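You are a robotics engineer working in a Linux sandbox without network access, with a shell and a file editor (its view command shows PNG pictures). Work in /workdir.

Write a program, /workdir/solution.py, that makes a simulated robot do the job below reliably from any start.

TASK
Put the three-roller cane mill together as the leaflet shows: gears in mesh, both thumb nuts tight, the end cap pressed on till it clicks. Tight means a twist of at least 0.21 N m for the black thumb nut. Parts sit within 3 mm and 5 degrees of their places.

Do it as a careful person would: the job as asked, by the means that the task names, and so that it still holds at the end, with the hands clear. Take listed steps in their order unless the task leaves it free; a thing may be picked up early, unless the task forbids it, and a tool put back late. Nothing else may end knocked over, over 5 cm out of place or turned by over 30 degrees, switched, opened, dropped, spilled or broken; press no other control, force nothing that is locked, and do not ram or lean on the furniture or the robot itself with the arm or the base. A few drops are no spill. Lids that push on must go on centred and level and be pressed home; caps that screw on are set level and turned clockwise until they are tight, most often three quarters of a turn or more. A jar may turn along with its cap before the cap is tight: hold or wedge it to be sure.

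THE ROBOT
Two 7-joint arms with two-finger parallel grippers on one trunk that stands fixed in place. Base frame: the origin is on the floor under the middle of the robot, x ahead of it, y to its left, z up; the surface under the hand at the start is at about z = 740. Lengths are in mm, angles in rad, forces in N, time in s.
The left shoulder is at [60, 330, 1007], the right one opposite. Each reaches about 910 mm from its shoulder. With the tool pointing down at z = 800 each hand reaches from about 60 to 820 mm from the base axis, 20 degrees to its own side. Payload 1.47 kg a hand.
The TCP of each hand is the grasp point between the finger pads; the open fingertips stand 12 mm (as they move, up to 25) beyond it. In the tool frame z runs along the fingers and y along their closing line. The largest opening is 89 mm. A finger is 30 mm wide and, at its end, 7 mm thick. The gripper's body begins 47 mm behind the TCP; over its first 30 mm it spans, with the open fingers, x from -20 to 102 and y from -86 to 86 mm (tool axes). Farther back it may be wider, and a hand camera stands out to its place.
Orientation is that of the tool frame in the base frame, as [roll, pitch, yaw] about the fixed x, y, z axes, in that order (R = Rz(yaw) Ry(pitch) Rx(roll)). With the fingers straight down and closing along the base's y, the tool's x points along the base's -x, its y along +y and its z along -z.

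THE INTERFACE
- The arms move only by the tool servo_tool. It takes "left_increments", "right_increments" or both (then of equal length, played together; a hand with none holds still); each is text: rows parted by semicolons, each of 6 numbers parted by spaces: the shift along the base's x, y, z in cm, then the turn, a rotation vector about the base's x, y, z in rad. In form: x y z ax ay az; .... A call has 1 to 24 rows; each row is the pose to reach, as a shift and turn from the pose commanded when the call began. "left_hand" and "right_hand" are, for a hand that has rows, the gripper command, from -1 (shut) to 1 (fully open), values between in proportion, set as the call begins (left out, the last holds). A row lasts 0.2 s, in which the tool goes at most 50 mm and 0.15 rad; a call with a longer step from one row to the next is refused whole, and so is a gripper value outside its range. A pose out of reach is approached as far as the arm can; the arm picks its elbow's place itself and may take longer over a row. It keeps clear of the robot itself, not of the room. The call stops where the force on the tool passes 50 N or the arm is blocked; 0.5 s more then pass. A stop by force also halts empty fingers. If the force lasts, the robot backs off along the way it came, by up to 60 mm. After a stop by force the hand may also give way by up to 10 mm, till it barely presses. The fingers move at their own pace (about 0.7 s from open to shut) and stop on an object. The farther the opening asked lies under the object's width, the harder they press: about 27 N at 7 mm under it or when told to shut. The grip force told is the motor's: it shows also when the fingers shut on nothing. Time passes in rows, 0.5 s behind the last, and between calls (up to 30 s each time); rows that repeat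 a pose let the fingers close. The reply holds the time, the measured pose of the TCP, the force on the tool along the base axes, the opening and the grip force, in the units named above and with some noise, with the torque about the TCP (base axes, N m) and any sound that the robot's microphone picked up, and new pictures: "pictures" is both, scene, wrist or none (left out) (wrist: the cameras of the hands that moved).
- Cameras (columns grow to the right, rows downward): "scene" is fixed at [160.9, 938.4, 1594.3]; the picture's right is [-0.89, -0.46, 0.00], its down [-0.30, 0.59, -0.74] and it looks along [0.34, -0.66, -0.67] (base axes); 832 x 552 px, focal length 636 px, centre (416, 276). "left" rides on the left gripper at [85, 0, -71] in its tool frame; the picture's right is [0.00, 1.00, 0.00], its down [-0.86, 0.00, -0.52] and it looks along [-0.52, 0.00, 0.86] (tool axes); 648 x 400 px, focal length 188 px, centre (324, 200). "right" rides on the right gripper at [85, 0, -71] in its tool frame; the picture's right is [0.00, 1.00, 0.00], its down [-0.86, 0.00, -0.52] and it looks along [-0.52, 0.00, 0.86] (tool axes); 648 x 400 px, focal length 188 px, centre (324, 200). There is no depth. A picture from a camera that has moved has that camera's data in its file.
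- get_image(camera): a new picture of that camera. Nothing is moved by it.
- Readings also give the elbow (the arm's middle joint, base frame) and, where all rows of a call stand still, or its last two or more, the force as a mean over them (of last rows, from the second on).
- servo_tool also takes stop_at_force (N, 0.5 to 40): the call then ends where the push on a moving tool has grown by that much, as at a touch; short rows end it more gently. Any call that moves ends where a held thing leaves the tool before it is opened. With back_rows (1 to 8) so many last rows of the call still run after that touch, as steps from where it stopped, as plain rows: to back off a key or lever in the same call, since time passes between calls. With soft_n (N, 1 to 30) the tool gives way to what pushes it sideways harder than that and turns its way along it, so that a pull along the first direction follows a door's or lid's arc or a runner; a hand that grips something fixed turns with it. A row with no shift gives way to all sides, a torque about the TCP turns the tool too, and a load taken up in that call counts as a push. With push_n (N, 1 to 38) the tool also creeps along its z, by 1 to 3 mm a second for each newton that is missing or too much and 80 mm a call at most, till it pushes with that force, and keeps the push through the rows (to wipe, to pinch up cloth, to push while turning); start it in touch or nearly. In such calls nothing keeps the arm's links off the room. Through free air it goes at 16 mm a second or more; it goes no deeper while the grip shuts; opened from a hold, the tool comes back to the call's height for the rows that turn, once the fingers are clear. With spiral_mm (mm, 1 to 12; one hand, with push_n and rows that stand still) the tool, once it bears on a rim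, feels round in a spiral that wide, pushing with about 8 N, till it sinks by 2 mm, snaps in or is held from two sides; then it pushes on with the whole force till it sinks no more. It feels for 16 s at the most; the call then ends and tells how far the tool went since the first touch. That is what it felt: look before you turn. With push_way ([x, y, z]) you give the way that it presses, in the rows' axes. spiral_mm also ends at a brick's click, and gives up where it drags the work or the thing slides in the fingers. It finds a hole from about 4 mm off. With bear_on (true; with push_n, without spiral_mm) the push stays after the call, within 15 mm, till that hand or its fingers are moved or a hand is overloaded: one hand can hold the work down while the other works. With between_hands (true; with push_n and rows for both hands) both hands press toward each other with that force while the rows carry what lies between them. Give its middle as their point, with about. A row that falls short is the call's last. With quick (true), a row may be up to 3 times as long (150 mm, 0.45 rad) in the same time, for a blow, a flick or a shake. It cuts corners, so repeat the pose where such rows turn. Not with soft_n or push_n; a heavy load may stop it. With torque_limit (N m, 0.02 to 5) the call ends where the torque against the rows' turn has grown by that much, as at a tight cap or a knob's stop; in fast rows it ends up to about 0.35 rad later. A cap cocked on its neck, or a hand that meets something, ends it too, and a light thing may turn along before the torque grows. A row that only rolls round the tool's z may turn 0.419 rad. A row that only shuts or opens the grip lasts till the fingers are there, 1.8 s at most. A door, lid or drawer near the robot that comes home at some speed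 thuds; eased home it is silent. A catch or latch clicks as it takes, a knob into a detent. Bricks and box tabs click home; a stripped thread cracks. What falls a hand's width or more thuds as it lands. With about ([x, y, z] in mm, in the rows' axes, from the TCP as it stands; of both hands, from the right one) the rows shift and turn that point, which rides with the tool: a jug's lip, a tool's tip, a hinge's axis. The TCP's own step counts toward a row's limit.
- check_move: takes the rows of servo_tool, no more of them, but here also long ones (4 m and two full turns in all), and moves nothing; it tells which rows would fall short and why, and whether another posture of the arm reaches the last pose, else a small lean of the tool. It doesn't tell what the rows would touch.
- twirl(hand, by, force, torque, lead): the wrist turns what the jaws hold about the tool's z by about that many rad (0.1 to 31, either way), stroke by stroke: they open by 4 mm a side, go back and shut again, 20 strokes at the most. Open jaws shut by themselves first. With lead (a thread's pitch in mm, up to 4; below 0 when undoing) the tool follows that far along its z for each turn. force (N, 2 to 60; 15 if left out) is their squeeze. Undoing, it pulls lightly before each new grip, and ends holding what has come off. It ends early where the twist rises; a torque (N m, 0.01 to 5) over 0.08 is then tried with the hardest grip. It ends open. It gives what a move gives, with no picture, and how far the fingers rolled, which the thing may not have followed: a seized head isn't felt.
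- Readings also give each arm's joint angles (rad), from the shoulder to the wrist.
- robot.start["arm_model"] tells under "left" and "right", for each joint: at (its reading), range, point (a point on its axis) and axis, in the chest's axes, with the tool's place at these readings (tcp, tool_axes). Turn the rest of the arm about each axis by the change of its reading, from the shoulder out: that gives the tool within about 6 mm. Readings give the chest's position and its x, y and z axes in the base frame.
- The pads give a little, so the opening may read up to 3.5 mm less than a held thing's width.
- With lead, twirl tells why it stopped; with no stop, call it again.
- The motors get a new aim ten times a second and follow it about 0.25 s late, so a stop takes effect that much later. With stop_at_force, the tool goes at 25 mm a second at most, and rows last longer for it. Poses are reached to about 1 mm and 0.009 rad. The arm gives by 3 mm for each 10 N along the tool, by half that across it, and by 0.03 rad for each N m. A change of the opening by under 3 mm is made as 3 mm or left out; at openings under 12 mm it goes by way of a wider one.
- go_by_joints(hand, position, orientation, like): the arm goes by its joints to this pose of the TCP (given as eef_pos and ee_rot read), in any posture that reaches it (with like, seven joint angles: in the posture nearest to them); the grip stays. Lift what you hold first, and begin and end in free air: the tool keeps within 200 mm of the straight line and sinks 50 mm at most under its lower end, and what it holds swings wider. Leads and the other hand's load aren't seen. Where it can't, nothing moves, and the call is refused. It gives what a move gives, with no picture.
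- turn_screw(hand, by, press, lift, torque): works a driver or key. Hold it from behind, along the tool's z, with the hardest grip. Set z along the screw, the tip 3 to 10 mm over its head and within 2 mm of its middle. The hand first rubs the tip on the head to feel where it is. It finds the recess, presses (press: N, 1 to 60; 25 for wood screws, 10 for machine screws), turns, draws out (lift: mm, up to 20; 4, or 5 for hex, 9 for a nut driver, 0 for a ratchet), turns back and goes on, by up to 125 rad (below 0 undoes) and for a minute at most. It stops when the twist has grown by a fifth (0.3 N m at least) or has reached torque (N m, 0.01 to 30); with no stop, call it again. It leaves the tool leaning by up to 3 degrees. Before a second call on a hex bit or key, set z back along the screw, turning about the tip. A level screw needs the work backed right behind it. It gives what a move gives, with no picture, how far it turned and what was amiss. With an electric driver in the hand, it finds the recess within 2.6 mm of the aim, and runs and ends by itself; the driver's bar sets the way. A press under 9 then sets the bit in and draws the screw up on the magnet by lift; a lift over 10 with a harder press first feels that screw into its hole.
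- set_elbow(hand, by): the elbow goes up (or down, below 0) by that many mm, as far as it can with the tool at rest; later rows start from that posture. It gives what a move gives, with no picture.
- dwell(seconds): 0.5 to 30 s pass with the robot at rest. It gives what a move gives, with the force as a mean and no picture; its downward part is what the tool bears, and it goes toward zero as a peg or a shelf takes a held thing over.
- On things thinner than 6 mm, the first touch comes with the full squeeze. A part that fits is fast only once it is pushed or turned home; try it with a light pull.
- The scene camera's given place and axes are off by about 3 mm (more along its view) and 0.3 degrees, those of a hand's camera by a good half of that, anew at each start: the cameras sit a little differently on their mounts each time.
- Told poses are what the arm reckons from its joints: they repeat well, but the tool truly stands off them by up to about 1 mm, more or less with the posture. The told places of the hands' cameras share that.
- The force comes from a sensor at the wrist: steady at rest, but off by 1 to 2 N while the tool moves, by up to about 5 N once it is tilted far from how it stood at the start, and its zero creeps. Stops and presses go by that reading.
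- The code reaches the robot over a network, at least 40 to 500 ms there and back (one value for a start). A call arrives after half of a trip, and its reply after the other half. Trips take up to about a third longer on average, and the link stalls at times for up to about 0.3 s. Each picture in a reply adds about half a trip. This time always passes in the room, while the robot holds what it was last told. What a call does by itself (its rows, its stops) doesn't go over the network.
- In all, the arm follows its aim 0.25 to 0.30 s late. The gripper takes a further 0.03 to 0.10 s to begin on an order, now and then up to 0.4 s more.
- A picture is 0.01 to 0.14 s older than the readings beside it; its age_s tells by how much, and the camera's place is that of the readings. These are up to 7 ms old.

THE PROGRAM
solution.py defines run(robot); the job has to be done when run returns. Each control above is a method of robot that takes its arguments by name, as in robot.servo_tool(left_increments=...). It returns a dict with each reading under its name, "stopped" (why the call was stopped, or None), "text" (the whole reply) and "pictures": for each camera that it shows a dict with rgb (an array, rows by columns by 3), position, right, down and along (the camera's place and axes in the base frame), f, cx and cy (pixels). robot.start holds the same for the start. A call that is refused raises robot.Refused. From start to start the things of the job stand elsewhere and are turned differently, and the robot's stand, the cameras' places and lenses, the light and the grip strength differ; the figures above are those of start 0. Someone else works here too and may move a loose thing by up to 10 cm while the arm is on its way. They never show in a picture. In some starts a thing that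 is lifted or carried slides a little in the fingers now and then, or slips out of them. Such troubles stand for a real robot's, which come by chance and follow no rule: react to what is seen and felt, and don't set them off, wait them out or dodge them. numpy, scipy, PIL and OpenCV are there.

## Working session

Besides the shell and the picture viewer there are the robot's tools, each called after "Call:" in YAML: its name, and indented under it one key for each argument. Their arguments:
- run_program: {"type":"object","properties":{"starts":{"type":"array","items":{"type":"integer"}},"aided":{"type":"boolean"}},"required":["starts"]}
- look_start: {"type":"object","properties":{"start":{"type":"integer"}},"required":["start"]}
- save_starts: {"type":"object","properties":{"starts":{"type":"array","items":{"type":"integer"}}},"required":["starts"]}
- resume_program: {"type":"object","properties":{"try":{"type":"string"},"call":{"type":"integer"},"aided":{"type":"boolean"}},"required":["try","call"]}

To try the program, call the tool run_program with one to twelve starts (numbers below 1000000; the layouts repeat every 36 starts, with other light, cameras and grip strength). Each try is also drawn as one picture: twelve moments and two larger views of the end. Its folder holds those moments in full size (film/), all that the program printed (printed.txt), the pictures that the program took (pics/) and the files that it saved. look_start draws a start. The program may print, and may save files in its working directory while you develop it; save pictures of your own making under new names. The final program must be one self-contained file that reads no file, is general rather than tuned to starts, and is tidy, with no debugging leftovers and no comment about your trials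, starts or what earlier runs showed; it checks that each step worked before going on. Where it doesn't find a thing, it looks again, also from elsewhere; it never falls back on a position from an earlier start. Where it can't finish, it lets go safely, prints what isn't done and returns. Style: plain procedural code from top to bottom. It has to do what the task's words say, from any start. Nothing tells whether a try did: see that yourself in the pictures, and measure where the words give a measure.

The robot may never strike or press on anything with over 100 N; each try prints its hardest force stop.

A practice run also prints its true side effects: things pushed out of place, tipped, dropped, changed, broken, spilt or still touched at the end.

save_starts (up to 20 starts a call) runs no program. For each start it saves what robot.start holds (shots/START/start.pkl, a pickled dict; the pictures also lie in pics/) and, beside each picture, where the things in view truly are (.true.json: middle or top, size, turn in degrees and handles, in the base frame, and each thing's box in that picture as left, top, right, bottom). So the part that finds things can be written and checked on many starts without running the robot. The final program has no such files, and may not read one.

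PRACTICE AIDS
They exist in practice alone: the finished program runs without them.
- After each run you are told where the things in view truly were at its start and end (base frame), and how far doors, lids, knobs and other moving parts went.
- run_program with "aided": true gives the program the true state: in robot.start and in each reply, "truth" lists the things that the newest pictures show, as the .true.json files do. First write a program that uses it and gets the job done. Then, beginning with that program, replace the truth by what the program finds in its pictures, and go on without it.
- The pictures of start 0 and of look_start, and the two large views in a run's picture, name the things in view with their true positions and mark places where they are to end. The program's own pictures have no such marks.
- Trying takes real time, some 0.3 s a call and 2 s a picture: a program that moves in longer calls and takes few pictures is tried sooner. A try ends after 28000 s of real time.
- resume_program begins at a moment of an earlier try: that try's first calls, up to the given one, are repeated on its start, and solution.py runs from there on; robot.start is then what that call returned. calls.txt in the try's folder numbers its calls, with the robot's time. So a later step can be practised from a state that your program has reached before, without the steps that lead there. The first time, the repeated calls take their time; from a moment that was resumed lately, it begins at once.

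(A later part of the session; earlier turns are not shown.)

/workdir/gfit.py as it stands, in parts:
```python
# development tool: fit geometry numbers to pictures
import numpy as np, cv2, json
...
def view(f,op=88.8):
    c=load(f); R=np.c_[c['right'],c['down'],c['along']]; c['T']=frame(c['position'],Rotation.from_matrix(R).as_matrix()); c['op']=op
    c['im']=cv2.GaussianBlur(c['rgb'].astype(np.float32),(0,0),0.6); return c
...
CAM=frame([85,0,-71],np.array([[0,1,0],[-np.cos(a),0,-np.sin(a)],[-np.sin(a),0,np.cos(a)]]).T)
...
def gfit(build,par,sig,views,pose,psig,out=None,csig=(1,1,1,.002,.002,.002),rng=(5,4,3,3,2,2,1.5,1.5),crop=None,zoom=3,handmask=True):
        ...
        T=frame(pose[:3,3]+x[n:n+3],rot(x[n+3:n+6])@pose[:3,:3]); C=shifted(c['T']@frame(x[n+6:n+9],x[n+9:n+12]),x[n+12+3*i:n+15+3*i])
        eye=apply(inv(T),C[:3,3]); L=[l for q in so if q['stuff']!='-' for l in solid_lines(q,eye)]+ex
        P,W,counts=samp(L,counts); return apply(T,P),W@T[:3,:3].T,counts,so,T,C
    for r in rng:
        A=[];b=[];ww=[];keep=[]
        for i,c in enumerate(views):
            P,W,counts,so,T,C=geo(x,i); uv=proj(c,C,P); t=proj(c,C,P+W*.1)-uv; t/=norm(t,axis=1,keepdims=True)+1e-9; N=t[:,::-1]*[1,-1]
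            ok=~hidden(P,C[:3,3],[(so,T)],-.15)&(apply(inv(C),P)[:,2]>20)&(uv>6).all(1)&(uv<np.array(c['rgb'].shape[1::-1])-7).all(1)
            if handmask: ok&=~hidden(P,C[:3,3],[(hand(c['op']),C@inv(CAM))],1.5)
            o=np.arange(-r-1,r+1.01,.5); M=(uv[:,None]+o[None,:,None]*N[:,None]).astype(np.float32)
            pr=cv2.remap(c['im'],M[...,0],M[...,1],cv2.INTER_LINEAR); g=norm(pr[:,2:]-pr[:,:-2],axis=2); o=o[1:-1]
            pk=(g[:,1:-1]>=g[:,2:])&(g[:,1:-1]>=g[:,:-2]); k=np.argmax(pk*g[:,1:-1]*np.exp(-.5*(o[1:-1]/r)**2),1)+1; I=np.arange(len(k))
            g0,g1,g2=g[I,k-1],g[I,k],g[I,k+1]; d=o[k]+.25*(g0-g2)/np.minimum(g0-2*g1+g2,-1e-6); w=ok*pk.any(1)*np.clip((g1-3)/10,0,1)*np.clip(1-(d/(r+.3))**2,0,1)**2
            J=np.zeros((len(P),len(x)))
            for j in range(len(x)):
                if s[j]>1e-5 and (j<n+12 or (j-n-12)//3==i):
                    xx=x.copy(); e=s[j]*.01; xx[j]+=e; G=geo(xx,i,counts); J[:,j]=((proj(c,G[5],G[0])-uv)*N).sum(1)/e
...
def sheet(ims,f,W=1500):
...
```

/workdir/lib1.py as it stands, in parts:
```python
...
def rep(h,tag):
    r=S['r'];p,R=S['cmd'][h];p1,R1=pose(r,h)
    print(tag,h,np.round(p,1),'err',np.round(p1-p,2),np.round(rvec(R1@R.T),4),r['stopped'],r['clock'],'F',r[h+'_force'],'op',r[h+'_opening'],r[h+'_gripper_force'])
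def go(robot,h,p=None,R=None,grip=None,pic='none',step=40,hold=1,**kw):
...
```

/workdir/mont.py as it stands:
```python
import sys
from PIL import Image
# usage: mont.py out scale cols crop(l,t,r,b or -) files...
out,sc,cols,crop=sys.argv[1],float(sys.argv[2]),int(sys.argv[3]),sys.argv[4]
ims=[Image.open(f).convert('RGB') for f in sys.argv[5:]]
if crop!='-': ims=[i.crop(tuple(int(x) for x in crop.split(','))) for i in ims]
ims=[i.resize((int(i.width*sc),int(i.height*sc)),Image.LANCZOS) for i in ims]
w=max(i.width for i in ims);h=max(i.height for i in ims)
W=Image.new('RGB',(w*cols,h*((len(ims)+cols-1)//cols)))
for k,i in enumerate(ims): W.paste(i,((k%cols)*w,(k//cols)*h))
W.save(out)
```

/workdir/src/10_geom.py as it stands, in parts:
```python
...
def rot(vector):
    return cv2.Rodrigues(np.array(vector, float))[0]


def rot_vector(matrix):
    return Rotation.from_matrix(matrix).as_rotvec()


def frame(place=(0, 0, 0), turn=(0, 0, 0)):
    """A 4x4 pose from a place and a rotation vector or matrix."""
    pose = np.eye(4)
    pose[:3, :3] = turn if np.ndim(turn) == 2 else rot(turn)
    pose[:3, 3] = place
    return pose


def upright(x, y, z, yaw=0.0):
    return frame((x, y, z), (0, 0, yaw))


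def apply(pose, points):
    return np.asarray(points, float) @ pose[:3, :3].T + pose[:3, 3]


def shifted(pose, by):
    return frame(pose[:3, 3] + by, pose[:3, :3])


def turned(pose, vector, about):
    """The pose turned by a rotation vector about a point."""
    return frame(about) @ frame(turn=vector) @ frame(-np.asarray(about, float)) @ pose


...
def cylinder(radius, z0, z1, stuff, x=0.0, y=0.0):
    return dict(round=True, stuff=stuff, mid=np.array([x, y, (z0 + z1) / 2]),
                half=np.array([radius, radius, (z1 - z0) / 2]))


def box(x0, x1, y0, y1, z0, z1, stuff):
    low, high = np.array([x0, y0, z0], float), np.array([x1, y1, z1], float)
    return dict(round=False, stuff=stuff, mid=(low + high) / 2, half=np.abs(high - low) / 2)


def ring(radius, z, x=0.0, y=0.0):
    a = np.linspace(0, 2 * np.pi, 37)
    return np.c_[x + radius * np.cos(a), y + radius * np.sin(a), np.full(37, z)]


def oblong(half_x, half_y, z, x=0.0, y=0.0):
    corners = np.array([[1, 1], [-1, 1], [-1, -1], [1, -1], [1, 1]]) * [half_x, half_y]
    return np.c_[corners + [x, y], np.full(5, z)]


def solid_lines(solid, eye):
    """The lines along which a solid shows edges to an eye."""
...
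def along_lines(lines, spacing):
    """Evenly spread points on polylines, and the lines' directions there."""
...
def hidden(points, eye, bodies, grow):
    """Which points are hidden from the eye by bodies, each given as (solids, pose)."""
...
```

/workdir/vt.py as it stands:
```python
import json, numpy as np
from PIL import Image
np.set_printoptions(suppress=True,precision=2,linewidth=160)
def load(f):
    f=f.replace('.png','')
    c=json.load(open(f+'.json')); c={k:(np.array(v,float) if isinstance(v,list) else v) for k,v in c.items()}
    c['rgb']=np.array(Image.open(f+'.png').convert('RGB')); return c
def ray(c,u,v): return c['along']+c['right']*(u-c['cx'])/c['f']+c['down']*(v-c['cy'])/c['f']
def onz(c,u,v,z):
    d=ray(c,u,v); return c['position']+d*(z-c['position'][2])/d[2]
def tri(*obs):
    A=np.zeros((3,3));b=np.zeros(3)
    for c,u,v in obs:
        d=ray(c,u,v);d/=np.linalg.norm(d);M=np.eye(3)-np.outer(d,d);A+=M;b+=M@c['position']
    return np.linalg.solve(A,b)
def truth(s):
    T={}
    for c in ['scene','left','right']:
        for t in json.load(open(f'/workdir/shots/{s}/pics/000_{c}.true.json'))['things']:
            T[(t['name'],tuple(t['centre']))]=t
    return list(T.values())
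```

```bash
cd /workdir; cat > t.py <<'E'
from gfit import *
from vt import *
import pickle
out=[];ims=[]
for s in range(36):
    d=pickle.load(open(f'shots/{s}/start.pkl','rb'))
    for h in ('left','right'):
        c=view(f'shots/{s}/pics/000_{h}')
        tool=frame(d[h+'_eef_pos'],Rotation.from_euler('xyz',d[h+'_ee_rot']).as_matrix())
        rel=inv(tool)@c['T']; e=inv(CAM)@rel
        g=c['rgb'].astype(float).max(2)
        dark=(g<60)
        col=dark[225:262,215:262]; colr=dark[225:262,386:433]
        # inner edge at row 275, lower body edge
        row=g[272:278].mean(0); gl=np.abs(np.diff(row[235:260])).argmax()+236; gr=np.abs(np.diff(row[388:413])).argmax()+389
        if s<10: print(s,h,'told',np.round(e[:3,3],1),np.round(np.degrees(rot_vector(e[:3,:3])),2),'gap px',gr-gl,'mid',(gr+gl)/2,c['f'])
    if s in (0,4,1): ims.append(cv2.resize((255*(view(f'shots/{s}/pics/000_left')['rgb'][225:375,150:500]/255)**.6).astype(np.uint8),None,fx=2.1,fy=2.1,interpolation=cv2.INTER_CUBIC))
sheet(ims,'v/c.png')
E
python3 t.py
```

```text
0 left told [0.6 0.8 0. ] [-0.   -0.08  0.07] gap px 148 mid 323.0 187.5
0 right told [ 0.9 -0.6  0.6] [-0.03 -0.04  0.01] gap px 145 mid 325.5 187.5
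1 left told [-0.7 -0.6 -0.4] [ 0.01  0.03 -0.03] gap px 147 mid 324.5 187.5
1 right told [-0.6 -0.4  0.6] [ 0.06 -0.06 -0.11] gap px 142 mid 322.0 187.5
2 left told [-0.8 -0.2 -0.6] [ 0.05  0.02 -0.01] gap px 142 mid 328.0 187.5
2 right told [-0.3  0.4  0.8] [ 0.06 -0.06 -0.01] gap px 147 mid 322.5 187.5
3 left told [-1.   0.3 -0.2] [ 0.14 -0.01 -0.01] gap px 148 mid 322.0 187.5
3 right told [0.  0.5 1. ] [ 0.07  0.03 -0.1 ] gap px 138 mid 322.0 187.5
4 left told [ 0.1 -0.9 -0.8] [0.06 0.02 0.05] gap px 145 mid 326.5 187.5
4 right told [-0.8 -1.   0.2] [0.07 0.08 0.08] gap px 147 mid 322.5 187.5
5 left told [ 0.6  0.9 -0.1] [ 0.03 -0.01  0.02] gap px 146 mid 324.0 187.5
5 right told [ 1.  -0.4  0.5] [ 0.07 -0.07 -0.06] gap px 146 mid 325.0 187.5
6 left told [ 1.2 -0.  -0.4] [-0.03  0.   -0.02] gap px 131 mid 324.5 187.5
6 right told [ 0.3 -1.2  0.1] [ 0.05 -0.07 -0.1 ] gap px 143 mid 324.5 187.5
7 left told [ 0.8  0.6 -0.1] [-0.02  0.    0.03] gap px 145 mid 325.5 187.5
7 right told [ 0.9 -0.7  0.2] [ 0.02 -0.03 -0.  ] gap px 144 mid 327.0 187.5
8 left told [-1.  -0.5 -0.7] [ 0.06 -0.01 -0.1 ] gap px 143 mid 321.5 187.5
8 right told [-0.9  0.   0.7] [ 0.07  0.01 -0.06] gap px 143 mid 328.5 187.5
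9 left told [ 0.8 -0.7 -0.7] [ 0.1  -0.05  0.04] gap px 143 mid 323.5 187.5
9 right told [-0.8 -1.1  0.1] [0.06 0.03 0.03] gap px 145 mid 324.5 187.5
```

View /workdir/v/c.png

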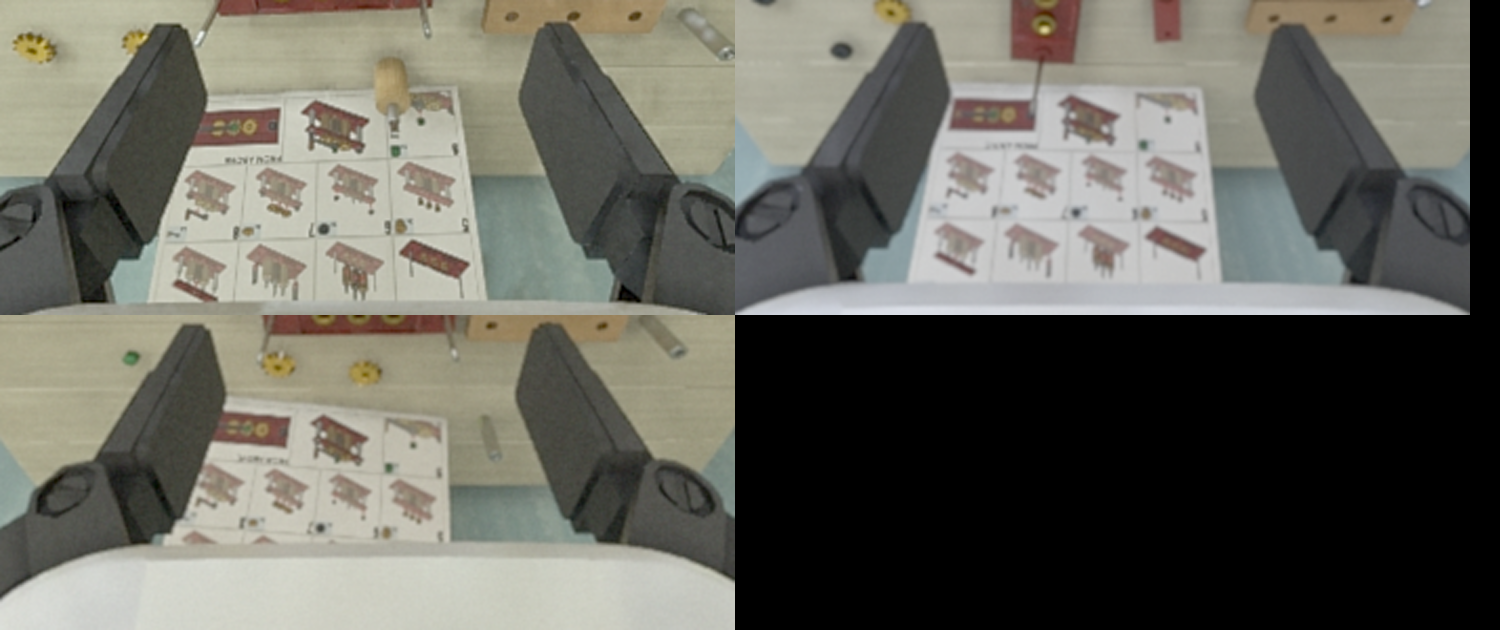

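```bash
cd /workdir
cat > src/20_vision.py <<'E'


# ---------------------------------------------------------------- fitting shapes to pictures

def make_view(picture, hand=None, opening=None):
    """A picture with its camera's pose, corrected by what calibration found."""
    axes = np.c_[picture['right'], picture['down'], picture['along']]
    pose = frame(picture['position'], Rotation.from_matrix(axes).as_matrix())
    view = dict(f=picture['f'], centre=np.array([picture['cx'], picture['cy']]) - 0.5, hand=[],
                image=cv2.GaussianBlur(np.asarray(picture['rgb'], np.float32), (0, 0), 0.6))
    view['size'] = np.array(view['image'].shape[1::-1])
    if hand:
        view['tool'] = pose @ inv(MOUNT[hand])
        view['hand'] = [(hand_screen(opening), view['tool'])]
        pose = pose @ MOUNT_ERROR[hand]
    view.update(pose=pose, back=inv(pose), eye=pose[:3, 3])
    return view


def project(view, points):
    local = apply(view['back'], points)
    return local[..., :2] / np.maximum(local[..., 2:], 1.0) * view['f'] + view['centre']


def in_picture(view, pixels, margin=4):
    return ((pixels > margin) & (pixels < view['size'] - 1 - margin)).all(-1)


def sample(image, pixels):
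    """Values of an image at an array of pixel places."""
    flat = pixels.reshape(-1, 2).astype(np.float32)
    padded = np.zeros((len(flat) // 512 + 1, 512, 2), np.float32)
    padded.reshape(-1, 2)[:len(flat)] = flat
    values = cv2.remap(image, padded, None, cv2.INTER_LINEAR, borderMode=cv2.BORDER_REPLICATE)
    return values.reshape(-1, *image.shape[2:])[:len(flat)].reshape(pixels.shape[:-1] + image.shape[2:])


def edge_field(view):
    """Per pixel, how clear an edge is (0 to 1), as a vector at twice the edge normal's angle."""
    if 'edges' not in view:
        image = np.log(view['image'] + 25)
        gx, gy = (cv2.Sobel(image, cv2.CV_32F, *d, scale=1 / 8) for d in ((1, 0), (0, 1)))
        field = np.dstack([(gx * gx - gy * gy).sum(2), (2 * gx * gy).sum(2)])
        power = norm(field, axis=2, keepdims=True) + 1e-9
        view['edges'] = (field / power * np.sqrt(power) / (np.sqrt(power) + 0.06)).astype(np.float32)
    return view['edges']


def outline(shape, pose, view, others=(), spacing=1.5):
    """The points of a shape's edges that the view should show, and the edges' directions."""
    eye = apply(inv(pose), view['eye'])
    lines = shape['lines'] + [line for solid in shape['solids'] if solid['stuff'] in EDGED
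                              for line in solid_lines(solid, eye)]
    points, ways = along_lines(lines, spacing * max(60.0, norm(eye - shape['middle'])) / view['f'])
    points, ways = apply(pose, points), ways @ pose[:3, :3].T
    keep = in_picture(view, project(view, points)) & (apply(view['back'], points)[:, 2] > 15)
    points, ways = points[keep], ways[keep]
    keep = ~hidden(points, view['eye'], [(shape['solids'], pose)], -0.25)
    points, ways = points[keep], ways[keep]
    keep = ~hidden(points, view['eye'], list(others) + view['hand'], 0.8)
    return points[keep], ways[keep]


def normals(view, points, ways):
    step = project(view, points + 0.1 * ways) - project(view, points)
    return step[..., ::-1] * [1, -1] / (norm(step, axis=-1, keepdims=True) + 1e-9)


def edge_scores(shape, pose, views, poses, others=(), spacing=2.5):
    """How well the shape's edges, taken as seen at pose, lie on the pictures' edges at each of poses."""
    moves = np.array(poses) @ inv(pose)
    total, count = np.zeros(len(moves)), 0
    for view in views:
        points, ways = outline(shape, pose, view, others, spacing)
        count += len(points)
        for k in range(0, len(moves) if len(points) else 0, 400):
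            turns = moves[k:k + 400, :3, :3].transpose(0, 2, 1)
            moved = points @ turns + moves[k:k + 400, None, :3, 3]
            n = normals(view, moved, ways @ turns)
            field = sample(edge_field(view), project(view, moved))
            agree = field[..., 0] * (n[..., 0] ** 2 - n[..., 1] ** 2) + field[..., 1] * 2 * n[..., 0] * n[..., 1]
            total[k:k + 400] += (agree * np.abs(agree) / (norm(field, axis=-1) + 1e-6)).sum(1)
    return total / max(count, 12)


def steps(reach, step):
    return np.arange(-int(reach / step + 1e-6), int(reach / step + 1e-6) + 1) * step


def search(shape, pose, views, shifts, turns=((0, 0, 0),), others=(), about=None):
    """The best of all shifts and turns of a pose, by edge score."""
    about = apply(pose, shape['middle']) if about is None else about
    poses = np.repeat([turned(pose, turn, about) for turn in turns], len(shifts), axis=0)
    poses[:, :3, 3] += np.tile(shifts, (len(turns), 1))
    scores = edge_scores(shape, pose, views, poses, others)
    return poses[scores.argmax()], scores.max()


def shift_grid(xs, ys, zs=(0.0,), axes=np.eye(3)):
    return np.stack(np.meshgrid(xs, ys, zs), -1).reshape(-1, 3) @ axes.T


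def edge_offsets(view, pixels, normal, reach):
    """How far along each normal the picture's edge lies, and a weight for that."""
    offsets = np.arange(-reach - 1, reach + 1.01, 0.5)
    profile = sample(view['image'], pixels[:, None] + offsets[:, None] * normal[:, None])
    slope = norm(profile[:, 2:] - profile[:, :-2], axis=2)
    peaks = (slope[:, 1:-1] >= slope[:, 2:]) & (slope[:, 1:-1] >= slope[:, :-2])
    best = np.argmax(peaks * slope[:, 1:-1] * np.exp(-0.5 * (offsets[2:-2] / reach) ** 2), 1) + 1
    before, top, after = (slope[np.arange(len(best)), best + k] for k in (-1, 0, 1))
    found = offsets[best + 1] + 0.25 * (before - after) / np.minimum(before - 2 * top + after, -1e-6)
    contrast = top / (profile.mean((1, 2)) + 25)
    weight = np.clip((contrast - 0.04) / 0.12, 0, 1) * np.clip(1 - (found / (reach + 0.3)) ** 2, 0, 1) ** 2
    return np.clip(found, -reach, reach), weight * peaks.any(1)


def refine(shape, pose, views, spread, others=(), axes=np.eye(3), prior=None, reaches=(2.5, 2, 1.5, 1.5, 1, 1)):
    """Moves a pose till the shape's edges lie on the pictures' edges.

    spread tells how far it may be from the prior pose: shifts along and turns about the axes.
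    Returns the pose and the share of the edges that were found.
    """
    prior = pose if prior is None else prior
    stiffness = 1 / (np.array(spread, float) + 1e-5) ** 2
    share = 0.0
    for reach in reaches:
        middle = apply(pose, shape['middle'])
        gap = np.r_[(apply(prior, shape['middle']) - middle) @ axes, rot_vector(prior[:3, :3] @ pose[:3, :3].T) @ axes]
        matrix, vector, weights = np.diag(stiffness), stiffness * gap, [np.zeros(1)]
        for view in views:
            points, ways = outline(shape, pose, view, others)
            if len(points) < 4:
                continue
            pixels, normal = project(view, points), normals(view, points, ways)
            found, weight = edge_offsets(view, pixels, normal, reach)
            motions = [0.01 * a for a in axes.T] + [0.01 * np.cross(a, points - middle) / 100 for a in axes.T]
            rows = np.stack([((project(view, points + m) - pixels) * normal).sum(1) for m in motions], 1)
            rows *= [100, 100, 100, 1e4, 1e4, 1e4]
            matrix, vector = matrix + rows.T @ (rows * weight[:, None]), vector + rows.T @ (weight * found)
            weights.append(weight)
        step = np.linalg.solve(matrix, vector)
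        pose = shifted(turned(pose, axes @ step[3:], middle), axes @ step[:3])
        share = np.concatenate(weights).mean()
    return pose, share
E
cat > t.py <<'E'
from gfit import *
import pickle
from vt import load
exec(open('src/20_vision.py').read())
EDGED=set('x')
MOUNT={};MOUNT_ERROR={'left':np.eye(4),'right':np.eye(4)}
def hand_screen(w): return []
VV=[]
for s in range(36):
    d=pickle.load(open(f'shots/{s}/start.pkl','rb'))
    for h in ('left','right'):
        p=d['pictures'][h]; tool=frame(d[h+'_eef_pos'],Rotation.from_euler('xyz',d[h+'_ee_rot']).as_matrix())
        v=make_view(p); v['tool']=tool; v['w']=d[h+'_opening']; v['id']=(s,h); VV.append(v)
names=['tip','hx','yi','t1','t2','bx','bz','tip2']; g=np.array([12,15,0,2,7,38,-50,12.])
def lines(g,w):
    t,hx,yi,t1,t2,bx,bz,tip2=g;L=[]
    for s in (1,-1):
        y=s*(w/2+yi)
        L+=[np.array([[11,y,t],[-11,y,t]]),np.array([[-hx,y,t-4],[-hx,y,t-30]]),np.array([[15,y+s*1,tip2],[15,y+s*5.5,tip2]]),np.array([[15,s*(w/2+t2),t-4],[15,s*(w/2+t2),t-13]])]
    return L+[np.array([[bx,-15,bz],[bx,15,bz]])]
def shape(g,w,body=True): return dict(solids=[],lines=lines(g,w)[:None if body else -1],middle=np.zeros(3))
D=[];rowsb=[]
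for v in VV:
    A=v['pose'][:3,:3]
    T,sc=search(shape(g,v['w'],False),v['tool'],[v],shift_grid(steps(6,.75),steps(6,.75),steps(15,1.5),A))
    T,sh=refine(shape(g,v['w'],False),T,[v],[3,3,6,0,0,0],axes=A)
    d=-(T[:3,3]-v['tool'][:3,3])@A; D.append(d)
    col=v['image'][300:398,304:344].mean(1); gr=norm(col[2:]-col[:-2],axis=1); k=np.where(gr>.45*gr.max())[0][0]; rowsb.append(301+k+gr[k:k+3].argmax())
    v['sc']=(sc,sh)
D=np.array(D);print(D.mean(0),D.std(0),D.min(0),D.max(0),np.array([v['sc'] for v in VV]).min(0))
print(np.c_[D,rowsb][:12].round(1))
# body edge point from rays
Am=np.zeros((2,2));b=np.zeros(2);R=[]
for v,d,r in zip(VV,D,rowsb):
    C=inv(v['tool'])@v['pose']@frame(d); o=C[[0,2],3]; u=(C[:3,:3]@[0,(r-199.5)/187.5,1])[[0,2]];u/=norm(u);n=np.array([-u[1],u[0]]);R.append((n,n@o))
Am=np.array([r[0] for r in R]);b=np.array([r[1] for r in R]);m=np.ones(len(b),bool)
for it in range(4): x=np.linalg.lstsq(Am[m],b[m],rcond=None)[0]; m=abs(Am@x-b)<1
print('body',x,m.sum(),(Am@x-b)[m].std()); g[5:7]=x
for it in range(6):
    n=len(g); H=np.diag(np.r_[np.ones(n)*[1,1,100,1,1,1,1,1],np.tile([.3,.3,.05],len(VV))]); rhs=np.r_[np.zeros(n),(-D*[.3,.3,.05]).ravel()]; rr=[]
    for i,v in enumerate(VV):
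        def uv(g,d):
            L=lines(g,v['w']); P=np.vstack([l[0]+np.linspace(0,1,c)[:,None]*(l[1]-l[0]) for l,c in zip(L,[20,20,6,8]*2+[20])])
            return project(v,apply(v['tool'],P)-v['pose'][:3,:3]@d)
        p=uv(g,D[i]); t=np.vstack([np.tile(q[-1]-q[0],(len(q),1)) for q in np.split(p,np.cumsum([20,20,6,8]*2))]);N=t[:,::-1]*[1,-1]/norm(t,axis=1,keepdims=True)
        f,w=edge_offsets(v,p,N,2 if it<3 else 1.5); J=np.zeros((len(p),len(H)))
        for j in range(n): J[:,j]=((uv(g+np.eye(n)[j]*.01,D[i])-p)*N).sum(1)/.01
        for j in range(3): J[:,n+3*i+j]=((uv(g,D[i]+np.eye(3)[j]*.01)-p)*N).sum(1)/.01
        H+=J.T@(J*w[:,None]);rhs+=J.T@(w*f);rr.append(np.sqrt((w*f*f).sum()/w.sum()))
    dx=np.linalg.solve(H,rhs);g+=dx[:n];D+=dx[n:].reshape(-1,3)
print(dict(zip(names,g.round(2))),np.mean(rr),np.max(rr),D.mean(0),D.std(0),D[0],D[8])
E
time python3 t.py
```

```text
[-0.19 -0.34  2.33] [1.35 1.13 2.33] [-3.98 -3.11 -3.2 ] [2.14 2.3  8.97] [0.73 0.78]
[[  0.2  -2.2   9.  380. ]
 [ -1.7  -0.3   2.  355. ]
 [ -0.   -1.4   6.4 301. ]
 [  0.7  -0.4   3.2 306. ]
 [ -1.9  -2.    2.7 304. ]
 [  1.4  -1.4   5.7 312. ]
 [  2.1   0.1   6.1 352. ]
 [ -0.2  -1.9   1.2 355. ]
 [ -1.8   1.7   1.1 340. ]
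 [  1.8   1.6   3.1 311. ]
 [ -0.5  -0.4   2.5 327. ]
 [ -1.5  -0.4   5.  313. ]]
body [ 80.17 -66.71] 34 0.5102226515330236
{'tip': np.float64(10.19), 'hx': np.float64(14.34), 'yi': np.float64(0.08), 't1': np.float64(2.0), 't2': np.float64(7.63), 'bx': np.float64(80.98), 'bz': np.float64(-68.78), 'tip2': np.float64(10.11)} 0.23020437058506785 0.336956889831539 [-0.19  0.05  0.19] [1.35 1.13 2.33] [ 0.25 -1.81  6.82] [-1.77  2.14 -1.1 ]
real	1m44.493s
user	0m26.556s
sys	0m56.439s
```

```bash
cd /workdir
cat > src/30_hand.py <<'E'


# ---------------------------------------------------------------- the hands

def finger_reach(opening):
    """How far the fingertips stand beyond the TCP; they swing on 55 mm links."""
    return 55 * np.sqrt(1 - ((opening / 2 - 8.93) / 55) ** 2) - 31.85


def hand_screen(opening):
    """The solids of a hand that hide things from its own camera, in the tool frame."""
    tip, solids = finger_reach(opening), [box(-24, 24, -50, 50, -150, -47, 'hand')]
    for s in (1, -1):
        y = s * opening / 2
        solids += [box(-14.5, 15, y, y + s * 7.6, tip - 38, tip, 'hand'),
                   box(-12, 12, y, y + s * 12, tip - 45, tip - 14, 'hand'),
                   box(-18, 18, y + s * 4, y + s * 33, tip - 90, tip - 34, 'hand')]
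    return solids


def finger_edges(opening):
    tip, lines = finger_reach(opening), []
    for s in (1, -1):
        y = s * (opening / 2 + 0.08)
        lines += [[[11, y, tip], [-11, y, tip]], [[-14.34, y, tip - 4], [-14.34, y, tip - 30]],
                  [[15, y + s, tip], [15, y + s * 5.5, tip]],
                  [[15, y + s * 7.55, tip - 4], [15, y + s * 7.55, tip - 13]]]
    return dict(solids=[], lines=[np.array(line) for line in lines], middle=np.zeros(3))


def calibrate(hand, reading):
    """Finds from the open fingers in its picture how far a hand's camera stands off its told place."""
    told = make_view(reading['pictures'][hand])
    tool, axes = tool_pose(reading, hand), told['pose'][:3, :3]
    shape = finger_edges(reading[hand + '_opening'])
    pose, _ = search(shape, tool, [told], shift_grid(steps(6, 0.75), steps(6, 0.75), steps(15, 1.5), axes))
    pose, share = refine(shape, pose, [told], [3, 3, 6, 0, 0, 0], axes=axes)
    MOUNT[hand] = inv(tool) @ told['pose']
    MOUNT_ERROR[hand] = frame((tool[:3, 3] - pose[:3, 3]) @ axes)
    return share > 0.55


def tool_pose(reading, hand):
    return frame(reading[hand + '_eef_pos'], Rotation.from_euler('xyz', reading[hand + '_ee_rot']).as_matrix())
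E
cat >> gfit.py <<'E'
import pickle
exec(open('src/20_vision.py').read()); exec(open('src/30_hand.py').read())
EDGED=set('x');MOUNT={};MOUNT_ERROR={}
CAL={}
def cview(s,f,op=88.8):
    h='left' if 'left' in f else 'right'
    if (s,h) not in CAL:
        calibrate(h,pickle.load(open(f'shots/{s}/start.pkl','rb'))); CAL[s,h]=MOUNT_ERROR[h]
    c=view(f,op); c['T0']=c['T']; c['T']=c['T']@CAL[s,h]; c['E']=CAL[s,h]; return c
E
sed -i "s/(hand(c\['op'\]),C@inv(CAM))\],1.5/(hand_screen(c['op']),C@inv(c['E'])@inv(CAM))],2/" gfit.py
cat > t.py <<'E'
from gfit import *
from vt import *
import glob
A='runs/003_start0/pics/';B='runs/004_start0/pics/'
v0=lambda f,op=88.8:cview(0,f,op)
cs=(.3,.3,.3,.003,.003,.003)
def bed(p):
    so=[box(-140,140,-50,50,0,p['t'],'r')]; ex=[]
    for x in (-48,0,48): so+=[cylinder(p['sr'],p['t'],p['sz'],'r',x)]
    for x in (-p['sx'],p['sx']): so+=[cylinder(14,p['t'],p['bz'],'r',x),cylinder(4,p['bz'],115,'r',x)]
    return so,ex
ps=[1,1,.3,0,0,.01]
gfit(bed,dict(t=10,sz=25,bz=17,sr=15,sx=118),{'*':1},[v0(A+'015_left'),v0(A+'020_left'),v0(B+'095_left',22),v0(B+'074_left',32)],upright(607,176,740,np.radians(-87)),ps,csig=cs)
P='runs/006_start4/pics/'
gfit(bed,dict(t=10,sz=25,bz=17,sr=15,sx=118),{'*':1},[cview(4,P+f'{k:03d}_left') for k in (10,14,18,22,26,30)],upright(593,194,740,np.radians(-89)),ps,csig=cs)
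print(CAL[0,'left'][:3,3],CAL[4,'left'][:3,3])
ims=[]
def roller(p):
    c=p['h']-p['c']
    return [cylinder(8,0,p['b0'],'s'),cylinder(p['R'],p['b0'],p['b1'],'w'),cylinder(p['r'],p['b1'],p['s1'],'s'),box(-p['h'],p['h'],-p['h'],p['h'],p['s1'],p['top']-p['c'],'s')],[oblong(c,c,p['top'])]
rg=(3,3,2,2,1.5,1.5,1)
ims+=gfit(roller,dict(b0=14,R=23,b1=76,r=8,s1=98,h=5.6,top=119,c=1.5),{'*':2},[v0(A+'030_left'),v0(B+'130_left',32),v0(B+'131_left',32),v0(A+'035_left')],upright(438,569,740,np.radians(-66)),ps,csig=cs,rng=rg,zoom=4)[:3]
def dark(p):
    so,ex=roller(p); return so+[cylinder(p['pr'],p['top'],140,'s')],ex
ims+=gfit(dark,dict(b0=14,R=23,b1=76,r=8,s1=98,h=5.6,top=131,c=1.5,pr=4),{'*':2},[v0(A+'035_left')],upright(519,474,740,np.radians(20)),ps,csig=cs,rng=rg,zoom=4)[:1]
def bush(p): return [cylinder(p['r'],0,p['f'],'b'),cylinder(p['R'],p['f'],p['top'],'b')],[ring(p['i'],p['top'])]
ims+=gfit(bush,dict(r=12,f=13,R=16,top=22,i=8.5),{'*':1},[v0(A+'025_left'),v0(B+'026_left',48),v0(B+'027_left',48),v0(B+'030_left',32),v0(A+'045_left')][:3]+[v0(A+'045_left')],upright(535,401,740),ps,csig=cs,rng=rg)[2:]
def gear(p):
    L=[oblong(p['h'],p['h'],12)]
    for k in range(12):
        Q=np.array([[p['r0']*np.cos(.26),-p['r0']*np.sin(.26),12],[p['r0'],-p['w0'],12],[24,-p['w1'],12],[p['r1'],-p['w2'],12],[p['r1'],p['w2'],12],[24,p['w1'],12],[p['r0'],p['w0'],12],[p['r0']*np.cos(.26),p['r0']*np.sin(.26),12]])
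        L.append(Q@rot([0,0,k*np.pi/6]).T)
    return [cylinder(18,0,12,'-')],L
ims+=gfit(gear,dict(h=6,r0=19.5,w0=2,w1=2,r1=27.3,w2=.8),{'*':1},[v0(A+'055_left'),v0(B+'048_left',71),v0(B+'050_left',71)],upright(462,-23,740,np.radians(160)),ps,csig=cs,rng=rg)[2:]
def nut(p): return [cylinder(11,0,p['f'],'b'),cylinder(p['R'],p['f'],p['top'],'b')],[ring(p['i'],p['top'])]
gfit(nut,dict(f=4,R=16,top=15,i=4),{'*':1},[v0(B+'070_left',48),v0(B+'072_left',48),v0(A+'050_left')],upright(484,140,740),ps,csig=cs,rng=rg)
def cap(p): return [cylinder(p['R'],0,p['top'],'b')],[]
gfit(cap,dict(R=11,top=16),{'*':1},[v0(B+'091_left',38),v0(B+'092_left',38)],upright(572,-29,740),[3,3,.3,0,0,0],csig=cs)
def pil(p): return [cylinder(p['R'],0,p['top'],'b')],[ring(p['i'],p['top'])]
ims+=gfit(pil,dict(R=12,top=74,i=6),{'*':1},[v0(B+'111_left',40),v0(B+'112_left',40)],upright(518,196,740),ps,csig=cs,rng=rg)[1:]
def plate(p): return [box(-135,135,-20,20,0,p['t'],'r')],[ring(p['a'],p['t'],x) for x in(-p['p'],0,p['p'])]+[ring(p['b'],p['t'],x) for x in(-p['s'],p['s'])]
gfit(plate,dict(t=14,a=12,p=48,b=4.5,s=118),{'*':1},[v0(A+'045_left'),v0(A+'030_left')],upright(399,360,740,np.radians(106)),ps,csig=cs)
def crank(p): return [cylinder(p['R'],0,p['H'],'k'),box(10,p['L'],-p['w'],p['w'],p['a0'],p['a1'],'k'),cylinder(p['hr'],p['a1']+6,p['top']-6,'-',p['X'])],[oblong(p['h'],p['h'],p['H']),ring(p['tr'],p['top'],p['X'])]+[l for l in solid_lines(cylinder(p['hr'],p['a1']+10,p['top']-10,'-',p['X']),np.array([50.,50,130]))[:0]]
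T=upright(417,40,741,np.radians(85))@frame(turn=(0,.087,0))
ims+=gfit(crank,dict(R=15,H=18,L=130,w=7,a0=10,a1=18,hr=11,top=62,X=120,h=6.3,tr=8.5),{'*':3},[v0(A+'050_left'),v0(B+'052_left',55),v0(B+'114_left',24)],T,[3,3,1,0,0,.03],csig=cs,rng=(7,6,5,4,3,3,2,2,1.5))
sheet(ims,'v/c.png')
E
export OMP_NUM_THREADS=1 OPENBLAS_NUM_THREADS=1; time python3 t.py
```

```text
t=10.18(0.15) sz=25.16(0.16) bz=17.07(0.16) sr=15.05(0.02) sx=118.36(0.06) | pose [ 0.59  0.02  0.81  0.    0.   -0.  ] cam [0.24 0.03 0.96] [ 0.33  0.18 -0.12] rms 0.38
t=12.09(0.09) sz=27.67(0.09) bz=19.26(0.10) sr=15.12(0.02) sx=118.22(0.05) | pose [-0.58  0.07  0.26  0.    0.   -0.  ] cam [ 0.05 -0.98 -0.45] [0.04 0.17 0.05] rms 0.41
[ 0.24 -1.82  6.85] [-1.77  2.15 -1.03]
b0=13.22(0.73) R=22.56(0.07) b1=76.02(0.51) r=7.95(0.05) s1=99.80(0.48) h=5.55(0.04) top=118.98(0.45) c=1.35(0.06) | pose [ 0.71  0.94  0.02  0.    0.   -0.  ] cam [0.35 0.14 0.11] [-0.14  0.06 -0.  ] rms 0.37
b0=14.65(1.17) R=22.15(0.15) b1=76.81(0.57) r=8.02(0.12) s1=98.04(0.59) h=5.57(0.07) top=130.85(0.34) c=1.69(0.16) pr=3.71(0.13) | pose [ 0.23 -0.3  -0.02  0.    0.    0.  ] cam [ 0.03 -0.01 -0.03] [0.03 0.07 0.03] rms 0.34
r=11.07(0.19) f=11.81(0.32) R=15.43(0.06) top=21.87(0.29) i=8.27(0.06) | pose [ 1.39  0.2   0.26  0.    0.   -0.  ] cam [0.16 0.04 0.33] [-0.    0.16  0.11] rms 0.34
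h=6.92(0.06) r0=19.60(0.08) w0=1.66(0.07) w1=1.27(0.07) r1=26.17(0.16) w2=0.37(0.14) | pose [ 0.64  0.39 -0.07  0.    0.    0.  ] cam [ 0.18  0.06 -0.05] [-0.1   0.15  0.01] rms 0.26
f=4.07(0.58) R=15.29(0.09) top=14.76(0.54) i=4.15(0.09) | pose [ 1.52 -0.01 -0.01  0.    0.    0.  ] cam [ 0.11  0.01 -0.01] [-0.09  0.08 -0.01] rms 0.29
R=10.90(0.09) top=13.95(0.25) | pose [-0.59 -2.51 -0.04  0.    0.    0.  ] cam [-0.01  0.04 -0.02] [ 0.03 -0.02 -0.01] rms 0.35
R=11.85(0.08) top=73.62(0.41) i=5.79(0.09) | pose [-0.22  0.51 -0.    0.    0.   -0.  ] cam [ 0.05 -0.01 -0.01] [-0.34  0.12  0.05] rms 0.39
t=13.55(0.14) a=12.19(0.04) p=48.11(0.07) b=4.60(0.07) s=118.39(0.11) | pose [ 0.31 -0.34  0.06  0.    0.   -0.01] cam [ 0.01 -0.08  0.02] [0.04 0.05 0.16] rms 0.3
R=11.35(0.09) H=21.43(0.62) L=131.22(0.43) w=8.81(0.06) a0=19.43(0.62) a1=20.02(0.60) hr=11.00(3.00) top=65.24(0.60) X=120.27(0.39) h=5.97(0.14) tr=8.80(0.09) | pose [ 0.43  1.73 -0.46  0.    0.    0.01] cam [0.04 0.36 0.17] [-0.26  0.15 -0.25] rms 0.58
real	0m28.339s
user	0m21.760s
sys	0m1.819s
```

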